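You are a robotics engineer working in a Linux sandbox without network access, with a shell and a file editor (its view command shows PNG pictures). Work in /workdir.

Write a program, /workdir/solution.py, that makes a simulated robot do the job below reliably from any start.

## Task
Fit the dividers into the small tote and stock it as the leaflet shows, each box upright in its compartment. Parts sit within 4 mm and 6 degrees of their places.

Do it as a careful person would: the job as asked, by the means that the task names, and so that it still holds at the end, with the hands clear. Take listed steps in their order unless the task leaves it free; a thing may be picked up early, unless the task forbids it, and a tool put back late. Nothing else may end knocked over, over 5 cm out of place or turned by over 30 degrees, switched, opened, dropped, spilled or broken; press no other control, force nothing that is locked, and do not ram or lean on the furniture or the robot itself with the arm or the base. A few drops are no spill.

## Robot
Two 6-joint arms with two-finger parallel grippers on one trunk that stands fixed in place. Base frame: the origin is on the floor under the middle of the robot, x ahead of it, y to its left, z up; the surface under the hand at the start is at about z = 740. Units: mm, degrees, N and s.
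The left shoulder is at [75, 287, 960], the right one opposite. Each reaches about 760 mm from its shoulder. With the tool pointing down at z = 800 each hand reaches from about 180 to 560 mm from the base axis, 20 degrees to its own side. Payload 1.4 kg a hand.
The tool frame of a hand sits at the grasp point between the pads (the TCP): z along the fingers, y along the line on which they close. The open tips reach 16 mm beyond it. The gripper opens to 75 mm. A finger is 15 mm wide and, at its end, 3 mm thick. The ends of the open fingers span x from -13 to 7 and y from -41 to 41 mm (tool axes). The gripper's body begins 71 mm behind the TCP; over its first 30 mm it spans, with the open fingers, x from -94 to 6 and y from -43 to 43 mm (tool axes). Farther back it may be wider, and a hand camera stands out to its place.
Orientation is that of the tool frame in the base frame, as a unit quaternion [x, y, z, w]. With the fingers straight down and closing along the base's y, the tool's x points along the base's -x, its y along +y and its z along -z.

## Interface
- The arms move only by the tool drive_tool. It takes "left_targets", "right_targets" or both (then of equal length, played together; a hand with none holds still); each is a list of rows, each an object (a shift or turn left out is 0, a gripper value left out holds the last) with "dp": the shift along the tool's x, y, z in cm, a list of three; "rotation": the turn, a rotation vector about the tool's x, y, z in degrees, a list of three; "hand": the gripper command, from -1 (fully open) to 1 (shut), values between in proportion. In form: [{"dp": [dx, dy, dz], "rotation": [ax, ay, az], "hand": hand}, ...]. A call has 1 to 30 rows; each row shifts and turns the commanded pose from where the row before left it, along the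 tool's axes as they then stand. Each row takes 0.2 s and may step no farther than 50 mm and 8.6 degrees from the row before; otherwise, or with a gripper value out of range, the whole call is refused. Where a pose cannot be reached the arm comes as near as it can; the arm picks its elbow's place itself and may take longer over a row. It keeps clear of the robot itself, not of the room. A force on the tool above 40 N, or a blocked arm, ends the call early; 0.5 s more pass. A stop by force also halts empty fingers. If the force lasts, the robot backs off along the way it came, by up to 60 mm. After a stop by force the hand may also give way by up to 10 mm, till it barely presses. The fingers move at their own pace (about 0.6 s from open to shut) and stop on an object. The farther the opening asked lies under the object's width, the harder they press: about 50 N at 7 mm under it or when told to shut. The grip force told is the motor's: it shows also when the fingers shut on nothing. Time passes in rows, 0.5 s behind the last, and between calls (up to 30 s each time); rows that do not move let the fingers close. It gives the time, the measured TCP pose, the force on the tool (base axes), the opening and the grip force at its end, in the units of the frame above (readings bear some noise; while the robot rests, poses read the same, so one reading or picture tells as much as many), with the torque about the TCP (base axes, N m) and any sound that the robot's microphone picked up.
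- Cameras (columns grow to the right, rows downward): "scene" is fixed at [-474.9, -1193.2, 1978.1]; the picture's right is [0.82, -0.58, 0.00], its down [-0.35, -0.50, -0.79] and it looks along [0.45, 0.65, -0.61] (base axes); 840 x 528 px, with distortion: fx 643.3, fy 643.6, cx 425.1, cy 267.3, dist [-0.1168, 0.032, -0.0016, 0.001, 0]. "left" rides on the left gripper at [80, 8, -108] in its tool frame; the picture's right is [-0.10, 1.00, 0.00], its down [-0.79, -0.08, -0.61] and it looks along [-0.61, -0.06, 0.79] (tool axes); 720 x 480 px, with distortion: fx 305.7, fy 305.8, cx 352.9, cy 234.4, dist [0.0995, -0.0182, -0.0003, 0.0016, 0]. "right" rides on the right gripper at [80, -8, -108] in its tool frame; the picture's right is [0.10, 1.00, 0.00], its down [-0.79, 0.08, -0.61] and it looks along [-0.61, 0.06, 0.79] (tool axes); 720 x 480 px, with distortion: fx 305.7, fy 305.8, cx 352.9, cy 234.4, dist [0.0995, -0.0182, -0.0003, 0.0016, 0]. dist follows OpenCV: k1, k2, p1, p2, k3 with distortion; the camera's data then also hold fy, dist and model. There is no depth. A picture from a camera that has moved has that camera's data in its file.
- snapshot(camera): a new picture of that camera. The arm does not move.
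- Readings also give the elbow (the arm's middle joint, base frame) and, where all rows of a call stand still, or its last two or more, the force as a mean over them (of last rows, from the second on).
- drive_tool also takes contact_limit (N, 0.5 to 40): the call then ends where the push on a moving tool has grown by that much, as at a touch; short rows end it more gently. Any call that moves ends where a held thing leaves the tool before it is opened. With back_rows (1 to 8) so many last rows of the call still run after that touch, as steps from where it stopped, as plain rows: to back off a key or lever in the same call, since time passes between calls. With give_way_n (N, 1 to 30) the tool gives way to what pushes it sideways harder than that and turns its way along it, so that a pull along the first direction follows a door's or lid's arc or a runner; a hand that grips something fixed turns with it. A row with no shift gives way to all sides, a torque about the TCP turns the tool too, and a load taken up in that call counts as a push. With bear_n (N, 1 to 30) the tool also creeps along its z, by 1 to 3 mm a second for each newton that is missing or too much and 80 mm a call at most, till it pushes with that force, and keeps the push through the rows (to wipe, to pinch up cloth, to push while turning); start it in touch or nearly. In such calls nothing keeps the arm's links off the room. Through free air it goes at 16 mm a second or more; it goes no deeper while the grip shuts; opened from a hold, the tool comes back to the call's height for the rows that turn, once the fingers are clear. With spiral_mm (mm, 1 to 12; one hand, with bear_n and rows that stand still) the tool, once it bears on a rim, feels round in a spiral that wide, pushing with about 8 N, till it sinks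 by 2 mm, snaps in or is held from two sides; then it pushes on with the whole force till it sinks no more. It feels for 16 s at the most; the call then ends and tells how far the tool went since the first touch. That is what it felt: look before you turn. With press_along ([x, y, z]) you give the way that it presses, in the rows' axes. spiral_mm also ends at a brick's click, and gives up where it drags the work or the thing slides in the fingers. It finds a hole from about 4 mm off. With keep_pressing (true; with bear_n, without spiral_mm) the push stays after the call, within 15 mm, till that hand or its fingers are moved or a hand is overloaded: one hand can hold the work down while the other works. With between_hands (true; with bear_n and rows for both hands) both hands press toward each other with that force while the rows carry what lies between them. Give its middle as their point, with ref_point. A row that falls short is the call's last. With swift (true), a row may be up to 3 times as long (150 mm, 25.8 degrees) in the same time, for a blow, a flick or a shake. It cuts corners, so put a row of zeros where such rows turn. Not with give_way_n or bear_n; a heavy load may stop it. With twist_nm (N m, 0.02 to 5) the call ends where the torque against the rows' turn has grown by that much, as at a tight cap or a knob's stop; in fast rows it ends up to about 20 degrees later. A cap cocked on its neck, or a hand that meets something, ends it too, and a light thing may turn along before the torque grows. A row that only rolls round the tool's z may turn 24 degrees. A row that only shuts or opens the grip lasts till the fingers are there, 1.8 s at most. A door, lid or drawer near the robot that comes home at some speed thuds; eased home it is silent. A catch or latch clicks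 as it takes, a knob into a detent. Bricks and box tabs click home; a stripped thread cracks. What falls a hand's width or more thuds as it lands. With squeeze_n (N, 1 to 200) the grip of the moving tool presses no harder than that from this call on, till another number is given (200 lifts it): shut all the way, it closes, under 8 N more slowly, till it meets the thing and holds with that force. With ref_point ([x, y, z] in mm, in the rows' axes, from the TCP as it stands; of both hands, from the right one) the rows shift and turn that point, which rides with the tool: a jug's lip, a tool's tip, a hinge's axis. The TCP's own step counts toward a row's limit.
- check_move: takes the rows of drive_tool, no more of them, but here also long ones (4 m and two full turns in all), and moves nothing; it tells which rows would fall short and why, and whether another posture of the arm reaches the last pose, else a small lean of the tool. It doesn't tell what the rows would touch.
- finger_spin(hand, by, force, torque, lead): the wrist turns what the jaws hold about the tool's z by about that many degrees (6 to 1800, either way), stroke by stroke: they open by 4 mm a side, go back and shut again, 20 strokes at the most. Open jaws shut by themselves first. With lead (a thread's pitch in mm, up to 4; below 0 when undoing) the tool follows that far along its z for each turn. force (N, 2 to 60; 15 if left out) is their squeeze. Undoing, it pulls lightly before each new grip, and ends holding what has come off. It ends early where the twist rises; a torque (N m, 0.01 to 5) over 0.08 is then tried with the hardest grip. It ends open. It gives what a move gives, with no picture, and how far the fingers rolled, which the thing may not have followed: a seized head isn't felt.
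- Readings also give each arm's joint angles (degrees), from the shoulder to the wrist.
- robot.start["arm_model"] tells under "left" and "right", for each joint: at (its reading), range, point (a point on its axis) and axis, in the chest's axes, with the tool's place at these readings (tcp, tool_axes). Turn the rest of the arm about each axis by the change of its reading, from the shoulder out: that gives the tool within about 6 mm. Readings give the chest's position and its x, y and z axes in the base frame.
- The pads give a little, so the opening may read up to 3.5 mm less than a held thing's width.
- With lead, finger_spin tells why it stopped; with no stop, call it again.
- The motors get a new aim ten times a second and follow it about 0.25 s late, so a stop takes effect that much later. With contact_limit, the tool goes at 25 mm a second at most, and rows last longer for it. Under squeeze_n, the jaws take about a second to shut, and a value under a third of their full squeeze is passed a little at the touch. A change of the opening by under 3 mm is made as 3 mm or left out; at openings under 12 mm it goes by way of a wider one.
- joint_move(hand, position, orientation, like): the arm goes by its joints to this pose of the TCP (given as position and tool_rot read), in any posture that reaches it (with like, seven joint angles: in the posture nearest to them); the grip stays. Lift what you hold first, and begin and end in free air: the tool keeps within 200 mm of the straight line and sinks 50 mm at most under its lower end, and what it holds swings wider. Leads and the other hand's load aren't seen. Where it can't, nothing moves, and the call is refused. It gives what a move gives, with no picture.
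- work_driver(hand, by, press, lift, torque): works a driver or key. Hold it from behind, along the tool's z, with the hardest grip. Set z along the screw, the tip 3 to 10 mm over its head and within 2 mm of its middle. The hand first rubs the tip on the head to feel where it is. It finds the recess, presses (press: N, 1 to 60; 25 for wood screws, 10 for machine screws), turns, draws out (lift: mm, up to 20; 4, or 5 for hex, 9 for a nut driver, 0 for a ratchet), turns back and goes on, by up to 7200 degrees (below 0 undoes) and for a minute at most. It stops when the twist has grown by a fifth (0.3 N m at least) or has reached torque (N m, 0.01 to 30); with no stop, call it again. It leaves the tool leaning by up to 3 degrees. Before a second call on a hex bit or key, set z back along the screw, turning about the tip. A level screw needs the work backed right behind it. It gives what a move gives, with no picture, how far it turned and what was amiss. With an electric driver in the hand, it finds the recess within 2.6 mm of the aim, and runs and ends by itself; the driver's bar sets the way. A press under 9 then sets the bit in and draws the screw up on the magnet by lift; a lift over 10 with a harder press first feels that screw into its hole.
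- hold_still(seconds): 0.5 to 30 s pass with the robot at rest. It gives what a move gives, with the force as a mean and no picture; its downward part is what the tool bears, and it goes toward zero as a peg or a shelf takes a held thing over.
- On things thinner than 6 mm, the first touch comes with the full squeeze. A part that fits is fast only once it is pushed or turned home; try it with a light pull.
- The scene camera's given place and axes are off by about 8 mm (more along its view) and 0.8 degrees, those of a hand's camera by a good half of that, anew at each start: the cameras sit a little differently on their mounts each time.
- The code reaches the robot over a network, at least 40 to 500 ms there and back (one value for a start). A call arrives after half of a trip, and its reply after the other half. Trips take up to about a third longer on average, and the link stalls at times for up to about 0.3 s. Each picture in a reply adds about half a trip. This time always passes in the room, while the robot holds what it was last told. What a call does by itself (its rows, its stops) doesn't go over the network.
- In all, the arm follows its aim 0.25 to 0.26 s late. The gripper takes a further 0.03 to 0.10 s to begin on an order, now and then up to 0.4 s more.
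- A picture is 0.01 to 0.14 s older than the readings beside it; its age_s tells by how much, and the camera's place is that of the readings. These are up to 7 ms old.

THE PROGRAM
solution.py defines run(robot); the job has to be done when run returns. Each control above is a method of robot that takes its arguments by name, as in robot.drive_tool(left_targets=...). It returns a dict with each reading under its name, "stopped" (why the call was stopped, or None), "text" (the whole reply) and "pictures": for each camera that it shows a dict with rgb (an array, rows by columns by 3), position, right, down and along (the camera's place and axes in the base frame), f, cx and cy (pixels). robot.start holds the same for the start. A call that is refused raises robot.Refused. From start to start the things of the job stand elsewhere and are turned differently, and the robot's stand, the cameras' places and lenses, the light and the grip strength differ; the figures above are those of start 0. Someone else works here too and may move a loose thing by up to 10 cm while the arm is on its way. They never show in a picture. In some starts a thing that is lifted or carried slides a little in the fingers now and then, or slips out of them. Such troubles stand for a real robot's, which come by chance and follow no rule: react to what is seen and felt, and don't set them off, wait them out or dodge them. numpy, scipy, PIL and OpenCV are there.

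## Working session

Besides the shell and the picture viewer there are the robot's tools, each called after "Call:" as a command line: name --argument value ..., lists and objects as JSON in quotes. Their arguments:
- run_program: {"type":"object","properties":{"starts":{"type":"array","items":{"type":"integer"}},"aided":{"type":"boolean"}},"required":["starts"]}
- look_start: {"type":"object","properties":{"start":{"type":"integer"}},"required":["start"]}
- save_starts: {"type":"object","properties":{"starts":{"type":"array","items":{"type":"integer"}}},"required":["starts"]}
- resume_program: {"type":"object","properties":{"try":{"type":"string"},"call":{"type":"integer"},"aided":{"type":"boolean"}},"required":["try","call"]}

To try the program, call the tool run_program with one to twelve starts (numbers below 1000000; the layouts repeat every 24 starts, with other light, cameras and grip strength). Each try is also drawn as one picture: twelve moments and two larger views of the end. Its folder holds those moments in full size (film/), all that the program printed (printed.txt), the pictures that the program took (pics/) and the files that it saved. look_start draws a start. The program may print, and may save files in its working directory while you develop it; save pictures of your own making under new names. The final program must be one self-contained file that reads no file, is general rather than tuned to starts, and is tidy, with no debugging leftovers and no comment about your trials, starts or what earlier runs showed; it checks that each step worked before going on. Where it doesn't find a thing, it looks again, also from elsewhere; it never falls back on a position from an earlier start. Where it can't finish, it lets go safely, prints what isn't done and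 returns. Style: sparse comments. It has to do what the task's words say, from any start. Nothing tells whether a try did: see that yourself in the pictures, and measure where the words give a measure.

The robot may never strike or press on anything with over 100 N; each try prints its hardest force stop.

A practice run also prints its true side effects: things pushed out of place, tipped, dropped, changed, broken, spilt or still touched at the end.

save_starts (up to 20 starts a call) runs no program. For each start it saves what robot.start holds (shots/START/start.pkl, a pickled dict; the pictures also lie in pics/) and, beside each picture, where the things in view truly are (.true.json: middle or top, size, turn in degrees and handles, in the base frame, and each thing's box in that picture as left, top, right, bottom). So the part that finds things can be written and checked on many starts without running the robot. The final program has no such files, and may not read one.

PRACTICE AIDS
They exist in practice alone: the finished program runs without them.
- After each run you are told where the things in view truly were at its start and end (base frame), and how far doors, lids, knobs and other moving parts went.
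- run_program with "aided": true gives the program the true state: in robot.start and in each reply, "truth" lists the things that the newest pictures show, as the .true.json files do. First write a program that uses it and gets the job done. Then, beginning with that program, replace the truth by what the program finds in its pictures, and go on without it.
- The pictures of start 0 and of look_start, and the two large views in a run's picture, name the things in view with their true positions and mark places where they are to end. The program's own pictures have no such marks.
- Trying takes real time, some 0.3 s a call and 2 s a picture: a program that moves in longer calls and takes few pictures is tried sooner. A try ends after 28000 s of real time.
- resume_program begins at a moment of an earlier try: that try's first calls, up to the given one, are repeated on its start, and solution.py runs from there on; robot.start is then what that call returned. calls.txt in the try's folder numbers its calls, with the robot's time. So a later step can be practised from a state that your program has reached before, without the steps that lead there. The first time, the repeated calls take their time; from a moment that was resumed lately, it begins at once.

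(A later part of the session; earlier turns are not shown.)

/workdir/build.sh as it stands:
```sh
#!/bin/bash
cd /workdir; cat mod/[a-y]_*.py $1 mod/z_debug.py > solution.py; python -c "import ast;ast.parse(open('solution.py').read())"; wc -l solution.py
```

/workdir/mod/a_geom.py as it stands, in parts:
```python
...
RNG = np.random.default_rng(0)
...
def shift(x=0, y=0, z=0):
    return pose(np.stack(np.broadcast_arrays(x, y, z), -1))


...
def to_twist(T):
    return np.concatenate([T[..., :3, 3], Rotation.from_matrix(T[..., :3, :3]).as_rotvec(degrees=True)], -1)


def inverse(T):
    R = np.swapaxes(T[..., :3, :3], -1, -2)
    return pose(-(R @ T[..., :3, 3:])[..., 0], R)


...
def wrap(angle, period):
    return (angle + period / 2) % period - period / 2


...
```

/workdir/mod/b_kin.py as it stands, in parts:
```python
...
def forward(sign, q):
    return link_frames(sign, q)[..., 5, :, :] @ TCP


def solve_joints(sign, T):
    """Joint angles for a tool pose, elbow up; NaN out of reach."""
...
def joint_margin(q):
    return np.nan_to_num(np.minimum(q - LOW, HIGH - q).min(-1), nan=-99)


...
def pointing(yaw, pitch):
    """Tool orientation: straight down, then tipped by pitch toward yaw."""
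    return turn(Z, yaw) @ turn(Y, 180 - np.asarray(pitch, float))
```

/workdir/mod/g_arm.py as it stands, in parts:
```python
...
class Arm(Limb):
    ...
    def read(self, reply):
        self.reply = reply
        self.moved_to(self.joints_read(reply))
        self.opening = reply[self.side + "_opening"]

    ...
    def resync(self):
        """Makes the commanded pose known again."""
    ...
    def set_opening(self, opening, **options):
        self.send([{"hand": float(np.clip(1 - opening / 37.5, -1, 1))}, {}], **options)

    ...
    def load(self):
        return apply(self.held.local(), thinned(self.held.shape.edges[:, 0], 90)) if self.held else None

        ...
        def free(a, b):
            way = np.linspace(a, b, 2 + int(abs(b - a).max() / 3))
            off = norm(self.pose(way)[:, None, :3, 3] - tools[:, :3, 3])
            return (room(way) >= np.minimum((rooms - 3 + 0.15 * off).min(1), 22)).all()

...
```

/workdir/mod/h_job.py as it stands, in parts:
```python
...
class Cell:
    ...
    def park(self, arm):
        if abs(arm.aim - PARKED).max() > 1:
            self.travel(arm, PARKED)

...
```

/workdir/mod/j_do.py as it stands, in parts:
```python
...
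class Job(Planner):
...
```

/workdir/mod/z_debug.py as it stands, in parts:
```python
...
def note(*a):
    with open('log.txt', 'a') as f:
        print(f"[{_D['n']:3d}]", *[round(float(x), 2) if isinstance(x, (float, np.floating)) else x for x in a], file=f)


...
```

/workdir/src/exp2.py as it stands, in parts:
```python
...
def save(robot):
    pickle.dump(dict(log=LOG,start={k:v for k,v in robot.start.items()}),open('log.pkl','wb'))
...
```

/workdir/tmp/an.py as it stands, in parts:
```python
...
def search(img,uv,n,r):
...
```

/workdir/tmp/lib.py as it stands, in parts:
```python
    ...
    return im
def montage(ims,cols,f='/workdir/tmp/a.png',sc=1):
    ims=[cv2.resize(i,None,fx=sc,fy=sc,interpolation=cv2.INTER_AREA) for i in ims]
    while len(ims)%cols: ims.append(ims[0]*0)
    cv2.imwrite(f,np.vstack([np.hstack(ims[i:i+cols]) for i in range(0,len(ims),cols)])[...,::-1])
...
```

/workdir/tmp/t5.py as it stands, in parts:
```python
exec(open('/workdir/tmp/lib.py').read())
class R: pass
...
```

```bash
cd /workdir && grep -n MOVE runs/010_start0/log.txt; python - <<'E'
import pickle,numpy as np
d=pickle.load(open('runs/010_start0/log.pkl','rb'))
for i,(n,k,r) in enumerate(d['calls']):
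    if i>len(d['calls'])-22 and n!='snapshot':
        print(i,n,{a:len(b) if isinstance(b,list) else b for a,b in k.items()},r['text'][:600].replace('\n',' | '));print()
E
```

```text
41:[ 12] MOVE long right 1.01 [   3.     -0.     24.15 -177.27    0.     31.26] [489.24 -42.89 773.05]
23 drive_tool {'left_targets': 13} time: 75.9 | left_position: [300.4, 3.7, 939.2] | left_tool_rot: [-0.168, 0.934, -0.17, -0.267] | left_contact_force: [-0.9, 0.9, -0.5] | left_torque: [0.02, -0.1, -0.05] | left_opening: 75.0 | left_finger_force: 0.0 | left_joint angles: [32.1, 37.1, 0.0, 78.2, 76.0, 54.6, 48.9] | left_elbow: [212.0, 205.0, 1171.1] | right_position: [424.4, -279.8, 1000.5] | right_tool_rot: [0.763, -0.47, 0.409, 0.172] | right_contact_force: [-0.3, -0.3, 0.3] | right_torque: [0.05, 0.05, -0.02] | right_opening: 75.0 | right_finger_force: 0.0 | right_joint angles: [28.9, 10.2, 0.0, 112.1, 49.0, 142.2, -92.0] | right_elbow: [118.1, -268.0, 122

25 drive_tool {'left_targets': 13} time: 81.3 | left_position: [259.9, 435.6, 1022.2] | left_tool_rot: [-0.299, 0.943, 0.04, 0.139] | left_contact_force: [2.1, 1.5, 1.8] | left_torque: [-0.08, -0.02, 0.01] | left_opening: 75.0 | left_finger_force: 0.0 | left_joint angles: [-34.5, -11.6, 0.0, 104.8, 70.2, 89.7, 0.7] | left_elbow: [33.0, 281.0, 1219.0] | right_position: [424.4, -279.6, 1000.3] | right_tool_rot: [0.763, -0.471, 0.409, 0.172] | right_contact_force: [-0.5, -1.7, 0.4] | right_torque: [0.02, 0.01, -0.01] | right_opening: 75.0 | right_finger_force: 0.0 | right_joint angles: [28.9, 10.2, 0.0, 112.1, 49.0, 142.2, -92.0] | right_elbow: [118.1, -268.0, 1

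26 drive_tool {'right_targets': 2} time: 82.8 | left_position: [259.6, 435.8, 1022.1] | left_tool_rot: [-0.299, 0.943, 0.04, 0.139] | left_contact_force: [2.5, 0.4, 0.5] | left_mean force: [2.05, 0.21, 1.32] | left_torque: [-0.02, 0.0, 0.04] | left_opening: 75.0 | left_finger_force: 0.1 | left_joint angles: [-34.5, -11.6, 0.0, 104.8, 70.2, 89.7, 0.7] | left_elbow: [33.0, 281.0, 1219.0] | right_position: [424.2, -280.1, 999.1] | right_tool_rot: [0.765, -0.466, 0.409, 0.176] | right_contact_force: [-1.4, -1.7, -0.2] | right_mean force: [-0.63, -1.05, 0.18] | right_torque: [-0.01, -0.01, 0.0] | right_opening: 23.9 | right_finger_force: 0.0 | right_joint angles: [2

27 drive_tool {'right_targets': 15} time: 86.6 | left_position: [259.2, 436.0, 1022.2] | left_tool_rot: [-0.3, 0.943, 0.04, 0.139] | left_contact_force: [1.9, -0.2, 0.9] | left_torque: [-0.04, 0.0, 0.05] | left_opening: 75.0 | left_finger_force: 0.1 | left_joint angles: [-34.7, -11.7, 0.0, 104.8, 70.2, 89.7, 0.7] | left_elbow: [33.0, 281.0, 1219.0] | right_position: [190.2, -34.2, 849.6] | right_tool_rot: [-0.689, 0.704, 0.12, 0.122] | right_contact_force: [0.7, -0.5, 0.9] | right_torque: [-0.04, -0.05, -0.02] | right_opening: 23.9 | right_finger_force: 0.0 | right_joint angles: [62.6, 5.5, 0.0, 129.6, 27.1, 81.4, -24.8] | right_elbow: [81.0, -259.8, 1222.8] | r

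29 drive_tool {'right_targets': 10} time: 88.2 | left_position: [259.2, 436.0, 1022.1] | left_tool_rot: [-0.3, 0.943, 0.04, 0.139] | left_contact_force: [2.5, 0.9, 1.7] | left_torque: [-0.05, -0.03, 0.02] | left_opening: 75.0 | left_finger_force: 0.0 | left_joint angles: [-34.7, -11.7, 0.0, 104.8, 70.2, 89.7, 0.7] | left_elbow: [33.0, 281.0, 1219.0] | right_position: [190.0, -34.6, 844.5] | right_tool_rot: [-0.689, 0.705, 0.119, 0.12] | right_contact_force: [1.2, 0.4, 0.5] | right_torque: [-0.04, -0.02, 0.02] | right_opening: 23.9 | right_finger_force: 0.1 | right_joint angles: [62.6, 6.2, 0.0, 130.2, 26.1, 81.4, -24.8] | right_elbow: [82.0, -257.0, 1222.0] | ri

31 drive_tool {'right_targets': 8} time: 89.8 | left_position: [259.1, 436.0, 1022.1] | left_tool_rot: [-0.3, 0.943, 0.04, 0.139] | left_contact_force: [1.3, 0.3, 0.6] | left_torque: [0.0, 0.03, 0.02] | left_opening: 75.0 | left_finger_force: 0.1 | left_joint angles: [-34.7, -11.7, 0.0, 104.8, 70.2, 89.7, 0.7] | left_elbow: [33.0, 281.0, 1219.0] | right_position: [190.0, -34.7, 844.4] | right_tool_rot: [-0.689, 0.705, 0.119, 0.12] | right_contact_force: [0.2, -0.3, 1.6] | right_torque: [-0.05, -0.04, 0.05] | right_opening: 23.9 | right_finger_force: 0.1 | right_joint angles: [62.6, 6.2, 0.0, 130.2, 26.1, 81.4, -24.8] | right_elbow: [82.0, -257.0, 1222.0] | righ

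33 drive_tool {'right_targets': 8} time: 91.4 | left_position: [259.0, 436.1, 1022.0] | left_tool_rot: [-0.3, 0.943, 0.04, 0.139] | left_contact_force: [2.8, -0.7, 0.4] | left_torque: [-0.02, -0.01, 0.04] | left_opening: 75.0 | left_finger_force: 0.0 | left_joint angles: [-34.7, -11.7, 0.0, 104.9, 70.2, 89.7, 0.7] | left_elbow: [33.0, 281.0, 1219.0] | right_position: [189.9, -34.7, 844.4] | right_tool_rot: [-0.689, 0.705, 0.119, 0.12] | right_contact_force: [0.1, 0.7, 1.2] | right_torque: [-0.04, 0.01, 0.04] | right_opening: 23.9 | right_finger_force: 0.1 | right_joint angles: [62.6, 6.2, 0.0, 130.2, 26.1, 81.4, -24.8] | right_elbow: [82.0, -257.0, 1222.0] | ri

35 drive_tool {'right_targets': 11} time: 93.0 | left_position: [259.0, 436.1, 1022.0] | left_tool_rot: [-0.3, 0.943, 0.04, 0.139] | left_contact_force: [2.2, -0.1, 1.5] | left_torque: [-0.04, 0.03, 0.03] | left_opening: 75.0 | left_finger_force: 0.0 | left_joint angles: [-34.7, -11.7, 0.0, 104.9, 70.2, 89.7, 0.7] | left_elbow: [32.1, 280.9, 1218.9] | right_position: [189.8, -34.8, 844.3] | right_tool_rot: [-0.689, 0.705, 0.119, 0.12] | right_contact_force: [-0.1, 0.0, 1.8] | right_torque: [-0.02, 0.0, 0.01] | right_opening: 23.9 | right_finger_force: 0.0 | right_joint angles: [62.6, 6.2, 0.0, 130.2, 26.1, 81.4, -24.8] | right_elbow: [82.0, -257.0, 1222.0] | rig

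37 drive_tool {'right_targets': 8} time: 94.6 | left_position: [258.9, 436.1, 1021.9] | left_tool_rot: [-0.3, 0.943, 0.04, 0.139] | left_contact_force: [0.9, 0.9, 1.4] | left_torque: [-0.05, -0.01, 0.03] | left_opening: 75.0 | left_finger_force: 0.1 | left_joint angles: [-34.7, -11.7, 0.0, 104.9, 70.2, 89.7, 0.7] | left_elbow: [32.1, 280.9, 1218.9] | right_position: [189.7, -34.8, 844.2] | right_tool_rot: [-0.689, 0.705, 0.119, 0.119] | right_contact_force: [0.5, -0.7, 2.0] | right_torque: [-0.01, 0.0, 0.0] | right_opening: 23.9 | right_finger_force: 0.0 | right_joint angles: [62.6, 6.2, 0.0, 130.2, 26.1, 81.4, -24.8] | right_elbow: [82.0, -257.0, 1222.0] | rig

39 drive_tool {'right_targets': 8} time: 96.2 | left_position: [258.8, 436.1, 1021.9] | left_tool_rot: [-0.3, 0.943, 0.04, 0.139] | left_contact_force: [2.2, 0.0, 1.1] | left_torque: [-0.01, 0.02, 0.05] | left_opening: 75.0 | left_finger_force: 0.1 | left_joint angles: [-34.7, -11.7, 0.0, 104.9, 70.2, 89.7, 0.7] | left_elbow: [32.1, 280.9, 1218.9] | right_position: [189.7, -34.9, 844.1] | right_tool_rot: [-0.689, 0.704, 0.12, 0.119] | right_contact_force: [0.6, -0.4, 1.1] | right_torque: [0.0, -0.06, 0.06] | right_opening: 23.9 | right_finger_force: 0.0 | right_joint angles: [62.6, 6.2, 0.0, 130.3, 26.1, 81.4, -24.8] | right_elbow: [82.0, -257.0, 1222.0] | righ

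41 drive_tool {'right_targets': 8} time: 97.9 | left_position: [258.8, 436.1, 1021.9] | left_tool_rot: [-0.3, 0.943, 0.04, 0.139] | left_contact_force: [1.2, 0.3, 1.4] | left_torque: [-0.03, 0.03, -0.02] | left_opening: 75.0 | left_finger_force: 0.0 | left_joint angles: [-34.7, -11.7, 0.0, 104.9, 70.2, 89.7, 0.7] | left_elbow: [32.1, 280.9, 1218.9] | right_position: [189.6, -35.0, 844.0] | right_tool_rot: [-0.689, 0.704, 0.12, 0.119] | right_contact_force: [-0.5, -0.7, -0.1] | right_torque: [-0.06, -0.02, 0.04] | right_opening: 23.9 | right_finger_force: 0.0 | right_joint angles: [62.6, 6.2, 0.0, 130.3, 26.1, 81.4, -24.8] | right_elbow: [82.0, -257.0, 1222.0]

43 drive_tool {'right_targets': 2, 'squeeze_n': 200} time: 99.8 | left_position: [258.7, 436.1, 1021.8] | left_tool_rot: [-0.3, 0.943, 0.04, 0.139] | left_contact_force: [1.7, 0.5, 1.0] | left_mean force: [1.56, 0.42, 1.14] | left_torque: [-0.04, 0.02, 0.03] | left_opening: 75.0 | left_finger_force: 0.1 | left_joint angles: [-34.7, -11.7, 0.0, 104.9, 70.2, 89.7, 0.7] | left_elbow: [32.1, 280.9, 1218.9] | right_position: [189.4, -34.9, 843.9] | right_tool_rot: [-0.689, 0.704, 0.121, 0.119] | right_contact_force: [-0.4, -1.1, 0.9] | right_mean force: [0.17, -0.14, 1.07] | right_torque: [-0.03, -0.02, 0.02] | right_opening: 0.0 | right_finger_force: 39.1 | right_joint angles: [62.6
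```

View /workdir/runs/010_start0/film.png

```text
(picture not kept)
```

```bash
cd /workdir && python - <<'E'
import pickle,numpy as np
d=pickle.load(open('runs/010_start0/log.pkl','rb'))
for i in (27,29,35):
    n,k,r=d['calls'][i]
    print(i,n,r['stopped'],r['text'][600:].replace('\n',' | '));print(r.keys());print()
E
cat runs/010_start0/printed.txt
```

```text
27 drive_tool None ight joints allow a turn about the tool's z of: [150.0, -10.0] | chest position: [-0.1, 0.0, 960.0] | chest axes: [[1.0, 0.0, 0.0], [0.0, 1.0, 0.0], [0.0, 0.0, 1.0]]
dict_keys(['stopped', 'text', 'time', 'left_position', 'left_tool_rot', 'left_contact_force', 'left_torque', 'left_opening', 'left_finger_force', 'left_joint angles', 'left_elbow', 'right_position', 'right_tool_rot', 'right_contact_force', 'right_torque', 'right_opening', 'right_finger_force', 'right_joint angles', 'right_elbow', "right joints allow a turn about the tool's z of", 'chest position', 'chest axes', 'truth', 'pictures'])

29 drive_tool None ght hand out of reach, approached as far as the arm can: row 1 (row 1: the arm would meet the robot's body; short by 6.0 mm and 0.0 degrees) | right joints allow a turn about the tool's z of: [150.0, -10.0] | chest position: [-0.1, 0.0, 960.0] | chest axes: [[1.0, 0.0, 0.0], [0.0, 1.0, 0.0], [0.0, 0.0, 1.0]]
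dict_keys(['stopped', 'text', 'time', 'left_position', 'left_tool_rot', 'left_contact_force', 'left_torque', 'left_opening', 'left_finger_force', 'left_joint angles', 'left_elbow', 'right_position', 'right_tool_rot', 'right_contact_force', 'right_torque', 'right_opening', 'right_finger_force', 'right_joint angles', 'right_elbow', 'right hand out of reach, approached as far as the arm can', "right joints allow a turn about the tool's z of", 'chest position', 'chest axes', 'truth', 'pictures'])

35 drive_tool None ht hand out of reach, approached as far as the arm can: row 1 (row 1: the arm would meet the robot's body; short by 7.0 mm and 1.0 degrees) | right joints allow a turn about the tool's z of: [150.0, -10.0] | chest position: [-0.1, 0.0, 960.0] | chest axes: [[1.0, 0.0, 0.0], [0.0, 1.0, 0.0], [0.0, 0.0, 1.0]]
dict_keys(['stopped', 'text', 'time', 'left_position', 'left_tool_rot', 'left_contact_force', 'left_torque', 'left_opening', 'left_finger_force', 'left_joint angles', 'left_elbow', 'right_position', 'right_tool_rot', 'right_contact_force', 'right_torque', 'right_opening', 'right_finger_force', 'right_joint angles', 'right_elbow', 'right hand out of reach, approached as far as the arm can', "right joints allow a turn about the tool's z of", 'chest position', 'chest axes', 'truth', 'pictures'])

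Traceback (most recent call last):
  File "solution.py", line 1485, in run
    _run(_Recorder(robot))
    ~~~~^^^^^^^^^^^^^^^^^^
  File "solution.py", line 1419, in run
    Job(robot).do()
    ~~~~~~~~~~~~~^^
  File "solution.py", line 1408, in do
    self.pick(arm, thing, grasp)
    ~~~~~~~~~^^^^^^^^^^^^^^^^^^^
  File "solution.py", line 1277, in pick
    raise Mishap(f"the {thing.kind} is not in the grip")
<run_path>.Mishap: the long is not in the grip

pictures 20 calls 44 sim 99.8 real 59
```

```bash
cd /workdir && cat > tmp/probe1.py <<'E'


def _probe(self):
    import re
    for arm in self.arms:
        arm.resync()
    self.world.things = []
    self.surveyed = False
    for arm in self.arms:
        self.park(arm)
    out = []
    for opening in (24, 70):
        for arm in self.arms:
            arm.set_opening(opening)
        for k in range(260):
            arm = self.arms[k % 2]
            y = RNG.uniform(-200, 200) if opening == 24 else -arm.sign * RNG.uniform(100, 480)
            yaw = (arm.sign * 90 + RNG.uniform(-18, 18) + 180 * (RNG.random() < 0.25)) if opening == 24 else RNG.uniform(-180, 180)
            pitch = RNG.uniform(-45, 58) if opening == 24 else RNG.uniform(-20, 30)
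            z = RNG.uniform(795, 880)
            A = shift(300, y, z) @ pointing(yaw, pitch)
            B = shift(140, y, z) @ pointing(yaw, pitch)
            qa = solve_joints(arm.sign, A)
            if joint_margin(qa) < 3 or joint_margin(solve_joints(arm.sign, shift(-100) @ A)) < 1:
                continue
            P = np.concatenate([forward(arm.sign, np.linspace(arm.aim, qa, 9)), [shift(-20 * j) @ A for j in range(1, 9)]])
            rows = [{"dp": (s[:3] / 10).tolist(), "rotation": s[3:].tolist()} for s in to_twist(inverse(P[:-1]) @ P[1:])]
            try:
                r = self.robot.check_move(**{arm.side + "_targets": rows})
            except Exception as e:
                note('refused', e)
                continue
            out.append((arm.sign, opening, y, yaw, pitch, z, r['text']))
            note(arm.side, opening, y, yaw, pitch, z, r['text'][:400].replace('\n', ' | '))
    _pickle.dump(out, open('probe.pkl', 'wb'))


Job.do = _probe
E
./build.sh tmp/probe1.py
```

```text
1529 solution.py
```

Call:
run_program --starts '[0]' --aided true

```text
start 0: the program ran to its end; ended at 80 s after 328 calls; force stops 0; side effects: none; picture: runs/011_start0/film.png
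truly, at the start (base frame, mm): small tote middle [454.0, -41.0, 775.0], turned 90.0 degrees; long divider middle [186.0, -32.0, 776.0], turned -91.0 degrees; long divider middle [230.0, -33.0, 776.0], turned -91.0 degrees; short divider middle [358.0, 251.0, 776.0], turned -82.0 degrees; short divider middle [401.0, 257.0, 776.0], turned -82.0 degrees; short divider middle [445.0, 263.0, 776.0], turned -82.0 degrees; candle bulb box middle [204.0, -234.0, 788.0], turned 155.0 degrees; candle bulb box middle [629.0, 240.0, 788.0], turned 171.0 degrees; gauze box middle [285.0, -278.0, 787.0], turned -3.0 degrees; loose tea box middle [294.0, -73.0, 786.0], turned -171.0 degrees; hand cream box middle [430.0, -327.0, 784.0], turned 92.0 degrees; ear plug box middle [549.0, -481.0, 783.0], turned 164.0 degrees; loose tea box middle [272.0, 449.0, 786.0], turned -160.0 degrees; hand cream box middle [389.0, -258.0, 784.0], turned -94.0 degrees; ear plug box middle [348.0, -418.0, 783.0], turned 125.0 degrees; small battery box middle [602.0, -359.0, 782.0], turned -41.0 degrees
truly, at the end (base frame, mm): small tote middle [454.0, -41.0, 775.0], turned 90.0 degrees; long divider middle [186.0, -32.0, 776.0], turned -91.0 degrees; long divider middle [230.0, -33.0, 776.0], turned -91.0 degrees; short divider middle [358.0, 251.0, 776.0], turned -82.0 degrees; short divider middle [401.0, 257.0, 776.0], turned -82.0 degrees; short divider middle [445.0, 263.0, 776.0], turned -82.0 degrees; candle bulb box middle [204.0, -234.0, 788.0], turned 155.0 degrees; candle bulb box middle [629.0, 240.0, 788.0], turned 171.0 degrees; gauze box middle [285.0, -278.0, 787.0], turned -3.0 degrees; loose tea box middle [294.0, -73.0, 786.0], turned -171.0 degrees; hand cream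 box middle [430.0, -327.0, 784.0], turned 92.0 degrees; ear plug box middle [549.0, -481.0, 783.0], turned 164.0 degrees; loose tea box middle [272.0, 449.0, 786.0], turned -160.0 degrees; hand cream box middle [389.0, -258.0, 784.0], turned -94.0 degrees; ear plug box middle [348.0, -418.0, 783.0], turned 125.0 degrees; small battery box middle [602.0, -359.0, 782.0], turned -41.0 degrees
pictures 0 calls 328 sim 45.0 real 41
```

```bash
cd /workdir && head -60 runs/011_start0/log.txt | cut -c1-260; wc -l runs/011_start0/log.txt
```

```text
[  0] left 24 165.1 -86.16 10.99 874.48 left hand would fall short: row 15, 16 (row 15: the arm would meet the robot's body; short by 19.0 mm and 0.0 degrees; no clear posture reaches the last pose from here)
[  0] right 24 -188.67 76.47 21.66 847.31 right hand would fall short: row 14, 15, 16 (row 14: the arm would meet the robot's body; short by 6.0 mm and 0.0 degrees; no clear posture reaches the last pose from here)
[  0] left 24 -46.53 -72.1 25.61 850.29 left hand would fall short: row 14, 15, 16 (row 14: the arm would meet the robot's body; short by 5.0 mm and 0.0 degrees; no clear posture reaches the last pose from here)
[  0] left 24 -75.9 -90.51 51.21 825.41 left hand would fall short: row 14, 15, 16 (row 14: the arm would meet the robot's body; short by 21.0 mm and 0.0 degrees; no clear posture reaches the last pose from here)
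[  0] right 24 28.61 83.59 -10.2 828.29 right hand would fall short: row 14, 15, 16 (row 14: the arm would meet the robot's body; short by 11.0 mm and 0.0 degrees; no clear posture reaches the last pose from here)
[  0] left 24 156.11 -99.82 -36.35 865.77 left hand would fall short: row 13, 14, 15, 16 (row 13: the arm would meet the robot's body; short by 19.0 mm and 0.0 degrees; no clear posture reaches the last pose from here)
[  0] left 24 68.8 -100.82 -7.39 803.97 left hand would fall short: row 13, 14, 15, 16 (row 13: the arm would meet the robot's body; short by 20.0 mm and 0.0 degrees; no clear posture reaches the last pose from here)
[  0] right 24 51.64 105.38 53.32 837.49 right hand would fall short: row 14, 15, 16 (row 14: the arm would meet the robot's body; short by 6.0 mm and 0.0 degrees; no clear posture reaches the last pose from here)
[  0] left 24 -29.91 -85.67 52.74 834.1 left hand would fall short: row 14, 15, 16 (row 14: the arm would meet the robot's body; short by 20.0 mm and 0.0 degrees; no clear posture reaches the last pose from here)
[  0] right 24 103.09 89.91 35.94 830.25 right hand would fall short: row 14, 15, 16 (row 14: the arm would meet the robot's body; short by 15.0 mm and 0.0 degrees; no clear posture reaches the last pose from here)
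[  0] left 24 93.79 -82.4 -33.16 856.97 left hand would fall short: row 14, 15, 16 (row 14: the arm would meet the robot's body; short by 8.0 mm and 0.0 degrees; no clear posture reaches the last pose from here)
[  0] left 24 182.88 -102.64 46.66 864.9 left hand would fall short: row 15, 16 (row 15: the arm would meet the robot's body; short by 22.0 mm and 0.0 degrees; no clear posture reaches the last pose from here)
[  0] right 24 -8.0 80.37 50.12 817.62 right hand would fall short: row 13, 14, 15, 16 (row 13: the arm would meet the robot's body; short by 10.0 mm and 0.0 degrees; no clear posture reaches the last pose from here)
[  0] right 24 -62.28 87.49 12.91 817.0 right hand would fall short: row 14, 15, 16 (row 14: the arm would meet the robot's body; short by 18.0 mm and 0.0 degrees; no clear posture reaches the last pose from here)
[  0] right 24 34.45 91.95 12.73 819.52 right hand would fall short: row 14, 15, 16 (row 14: the arm would meet the robot's body; short by 15.0 mm and 0.0 degrees; no clear posture reaches the last pose from here)
[  0] left 24 -34.84 -78.55 53.78 826.4 left hand would fall short: row 13, 14, 15, 16 (row 13: the arm would meet the robot's body; short by 11.0 mm and 0.0 degrees; no clear posture reaches the last pose from here)
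[  0] left 24 163.98 -106.45 -2.22 865.53 left hand would fall short: row 15, 16 (row 15: the arm would meet the robot's body; short by 23.0 mm and 0.0 degrees; no clear posture reaches the last pose from here)
[  0] right 24 -47.69 87.47 55.58 860.93 right hand would fall short: row 15, 16 (row 15: the arm would meet the robot's body; short by 23.0 mm and 0.0 degrees; no clear posture reaches the last pose from here)
[  0] left 24 -76.46 -98.29 45.77 838.41 left hand would fall short: row 14, 15, 16 (row 14: the arm would meet the robot's body; short by 9.0 mm and 0.0 degrees; no clear posture reaches the last pose from here)
[  0] right 24 -62.28 107.82 -26.18 869.81 right hand would fall short: row 15, 16 (row 15: the arm would meet the robot's body; short by 22.0 mm and 0.0 degrees; no clear posture reaches the last pose from here)
[  0] left 24 124.93 -83.96 50.35 858.6 left hand would fall short: row 15, 16 (row 15: the arm would meet the robot's body; short by 23.0 mm and 0.0 degrees; no clear posture reaches the last pose from here)
[  0] left 24 -133.18 -93.76 12.82 844.16 left hand would fall short: row 14, 15, 16 (row 14: the arm would meet the robot's body; short by 5.0 mm and 0.0 degrees; no clear posture reaches the last pose from here)
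[  0] right 24 -122.35 90.94 -35.84 878.47 every row is in reach
[  0] left 24 28.56 -107.77 55.76 845.14 left hand would fall short: row 14, 15, 16 (row 14: the arm would meet the robot's body; short by 4.0 mm and 0.0 degrees; no clear posture reaches the last pose from here)
[  0] right 24 -72.13 78.75 -24.9 844.1 right hand would fall short: row 14, 15, 16 (row 14: the arm would meet the robot's body; short by 4.0 mm and 0.0 degrees; no clear posture reaches the last pose from here)
[  0] left 24 -41.96 -76.55 49.0 860.1 left hand would fall short: row 14, 15, 16 (row 14: the arm would meet the robot's body; short by 4.0 mm and 0.0 degrees; no clear posture reaches the last pose from here)
[  0] right 24 84.35 88.57 36.34 802.88 right hand would fall short: row 14, 15, 16 (row 14: the arm would meet the robot's body; short by 23.0 mm and 0.0 degrees; no clear posture reaches the last pose from here)
[  0] left 24 31.5 -100.9 5.35 879.04 every row is in reach
[  0] right 24 -126.82 106.67 4.57 864.15 right hand would fall short: row 14, 15, 16 (row 14: the arm would meet the robot's body; short by 4.0 mm and 0.0 degrees; no clear posture reaches the last pose from here)
[  0] right 24 -47.27 83.72 35.46 836.27 right hand would fall short: row 14, 15, 16 (row 14: the arm would meet the robot's body; short by 14.0 mm and 0.0 degrees; no clear posture reaches the last pose from here)
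[  0] left 24 192.73 -77.62 55.91 877.79 left hand would fall short: row 15, 16 (row 15: the arm would meet the robot's body; short by 8.0 mm and 0.0 degrees; no clear posture reaches the last pose from here; it does with the tool turned by [9.0, 8.0, -9.0] de
[  0] right 24 1.47 99.12 4.04 868.42 right hand would fall short: row 15, 16 (row 15: the arm would meet the robot's body; short by 20.0 mm and 0.0 degrees; no clear posture reaches the last pose from here)
[  0] left 24 80.63 -97.42 13.78 802.98 left hand would fall short: row 14, 15, 16 (row 14: the arm would meet the robot's body; short by 23.0 mm and 0.0 degrees; no clear posture reaches the last pose from here)
[  0] right 24 -43.45 74.65 -0.86 831.02 right hand would fall short: row 14, 15, 16 (row 14: the arm would meet the robot's body; short by 10.0 mm and 0.0 degrees; no clear posture reaches the last pose from here)
[  0] left 24 34.52 -103.58 25.46 865.02 left hand would fall short: row 15, 16 (row 15: the arm would meet the robot's body; short by 22.0 mm and 0.0 degrees; no clear posture reaches the last pose from here)
[  0] left 24 130.38 -88.84 57.69 824.8 left hand would fall short: row 14, 15, 16 (row 14: the arm would meet the robot's body; short by 23.0 mm and 0.0 degrees; no clear posture reaches the last pose from here)
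[  0] right 24 -131.59 86.1 0.24 845.01 right hand would fall short: row 14, 15, 16 (row 14: the arm would meet the robot's body; short by 5.0 mm and 0.0 degrees; no clear posture reaches the last pose from here)
[  0] left 24 -68.81 -101.69 -7.63 823.04 left hand would fall short: row 13, 14, 15, 16 (row 13: the arm would meet the robot's body; short by 12.0 mm and 0.0 degrees; no clear posture reaches the last pose from here)
[  0] left 24 153.37 -79.59 -22.09 842.41 left hand would fall short: row 14, 15, 16 (row 14: the arm would meet the robot's body; short by 5.0 mm and 0.0 degrees; no clear posture reaches the last pose from here)
[  0] right 24 -195.14 97.67 21.54 846.96 right hand would fall short: row 14, 15, 16 (row 14: the arm would meet the robot's body; short by 5.0 mm and 0.0 degrees; no clear posture reaches the last pose from here)
[  0] right 24 169.5 77.47 26.71 806.61 right hand would fall short: row 13, 14, 15, 16 (row 13: the arm would meet the robot's body; short by 7.0 mm and 0.0 degrees; no clear posture reaches the last pose from here)
[  0] left 24 90.3 -105.02 8.54 831.27 left hand would fall short: row 14, 15, 16 (row 14: the arm would meet the robot's body; short by 16.0 mm and 0.0 degrees; no clear posture reaches the last pose from here)
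[  0] right 24 -183.75 78.98 -28.26 867.42 right hand would fall short: row 15, 16 (row 15: the arm would meet the robot's body; short by 22.0 mm and 0.0 degrees; no clear posture reaches the last pose from here)
[  0] left 24 128.85 -93.91 39.87 852.86 left hand would fall short: row 14, 15, 16 (row 14: the arm would meet the robot's body; short by 4.0 mm and 0.0 degrees; no clear posture reaches the last pose from here)
[  0] right 24 134.78 99.27 49.04 864.94 right hand would fall short: row 15, 16 (row 15: the arm would meet the robot's body; short by 21.0 mm and 0.0 degrees; no clear posture reaches the last pose from here)
[  0] right 24 -119.13 285.76 -44.5 822.45 right hand would fall short: row 14, 15, 16 (row 14: the arm would meet the robot's body; short by 9.0 mm and 0.0 degrees; no clear posture reaches the last pose from here)
[  0] left 24 196.3 -98.47 -27.17 844.84 left hand would fall short: row 13, 14, 15, 16 (row 13: the arm would meet the robot's body; short by 17.0 mm and 0.0 degrees; no clear posture reaches the last pose from here)
[  0] left 24 134.82 -79.98 20.04 825.29 left hand would fall short: row 14, 15, 16 (row 14: the arm would meet the robot's body; short by 16.0 mm and 0.0 degrees; no clear posture reaches the last pose from here)
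[  0] right 24 -34.42 94.11 15.3 857.3 right hand would fall short: row 15, 16 (row 15: the arm would meet the robot's body; short by 23.0 mm and 0.0 degrees; no clear posture reaches the last pose from here)
[  0] left 24 8.01 -91.34 -21.4 854.1 left hand would fall short: row 14, 15, 16 (row 14: the arm would meet the robot's body; short by 8.0 mm and 0.0 degrees; no clear posture reaches the last pose from here)
[  0] right 24 78.28 79.04 24.13 840.15 right hand would fall short: row 14, 15, 16 (row 14: the arm would meet the robot's body; short by 10.0 mm and 0.0 degrees; no clear posture reaches the last pose from here)
[  0] left 24 136.47 -90.49 -18.4 808.27 left hand would fall short: row 13, 14, 15, 16 (row 13: the arm would meet the robot's body; short by 9.0 mm and 0.0 degrees; no clear posture reaches the last pose from here)
[  0] right 24 84.65 102.39 -7.01 843.94 right hand would fall short: row 14, 15, 16 (row 14: the arm would meet the robot's body; short by 15.0 mm and 0.0 degrees; no clear posture reaches the last pose from here)
[  0] right 24 -113.17 74.7 -25.24 800.73 right hand would fall short: row 14, 15, 16 (row 14: the arm would meet the robot's body; short by 16.0 mm and 0.0 degrees; no clear posture reaches the last pose from here)
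[  0] left 24 109.31 -78.44 -14.71 818.56 left hand would fall short: row 14, 15, 16 (row 14: the arm would meet the robot's body; short by 14.0 mm and 0.0 degrees; no clear posture reaches the last pose from here)
[  0] right 24 -55.61 92.77 -8.4 849.18 right hand would fall short: row 14, 15, 16 (row 14: the arm would meet the robot's body; short by 6.0 mm and 0.0 degrees; no clear posture reaches the last pose from here)
[  0] left 24 70.31 -87.9 19.26 845.31 left hand would fall short: row 14, 15, 16 (row 14: the arm would meet the robot's body; short by 6.0 mm and 0.0 degrees; no clear posture reaches the last pose from here)
[  0] right 24 -63.87 82.92 18.07 846.92 right hand would fall short: row 14, 15, 16 (row 14: the arm would meet the robot's body; short by 5.0 mm and 0.0 degrees; no clear posture reaches the last pose from here)
[  0] left 24 -46.86 -87.63 -0.91 866.66 left hand would fall short: row 15, 16 (row 15: the arm would meet the robot's body; short by 22.0 mm and 0.0 degrees; no clear posture reaches the last pose from here)
[  0] right 24 -167.47 103.51 -18.03 796.03 right hand would fall short: row 12, 13, 14, 15, 16 (row 12: the arm would meet the robot's body; short by 12.0 mm and 0.0 degrees; no clear posture reaches the last pose from here)
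320 runs/011_start0/log.txt
```

```bash
cd /workdir && cat > tmp/p1.py <<'E'
exec(open('/workdir/tmp/lib.py').read())
import re
from scipy.optimize import least_squares
out=pickle.load(open('runs/011_start0/probe.pkl','rb'))
S=[];free=[]
for sign,op,y,yaw,pitch,z,text in out:
    m=re.search(r"\(row (\d+): ([^;]*); short by ([\d.]+) mm and ([\d.]+)",text)
    if not m: free.append((sign,op,y,yaw,pitch,z));continue
    row=int(m[1])
    if 'body' not in m[2] or row<9: 
        print('other',sign,op,round(y),round(yaw),round(pitch),round(z),m[1],m[2]);continue
    S.append((sign,op,y,yaw,pitch,z,300-20*(row-8)+float(m[3])))
S=np.array(S);print(len(S),len(free))
np.save('tmp/p1.npy',S)
A=S[S[:,1]==24]
import matplotlib;matplotlib.use('Agg');import matplotlib.pyplot as plt
f,ax=plt.subplots(2,2,figsize=(14,10))
ax[0,0].scatter(A[:,5],A[:,6],c=A[:,4],cmap='jet');ax[0,0].set_title('z vs x, col pitch')
dy=wrap(A[:,3]-90,180)*np.sign(np.sin(np.radians(A[:,3])))
ax[0,1].scatter(dy,A[:,6],c=A[:,5],cmap='jet');ax[0,1].set_title('dyaw vs x, col z')
ax[1,0].scatter(A[:,2],A[:,6],c=A[:,5],cmap='jet');ax[1,0].set_title('y vs x')
B=S[S[:,1]==70]
ax[1,1].scatter(B[:,3]*B[:,0],B[:,6],c=B[:,5],cmap='jet')
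plt.savefig('tmp/a.png')
E
python tmp/p1.py | tail -30
```

```text
304 16Traceback (most recent call last):
  File "/workdir/tmp/p1.py", line 16, in <module>
    import matplotlib;matplotlib.use('Agg');import matplotlib.pyplot as plt
    ^^^^^^^^^^^^^^^^^
ModuleNotFoundError: No module named 'matplotlib'
```

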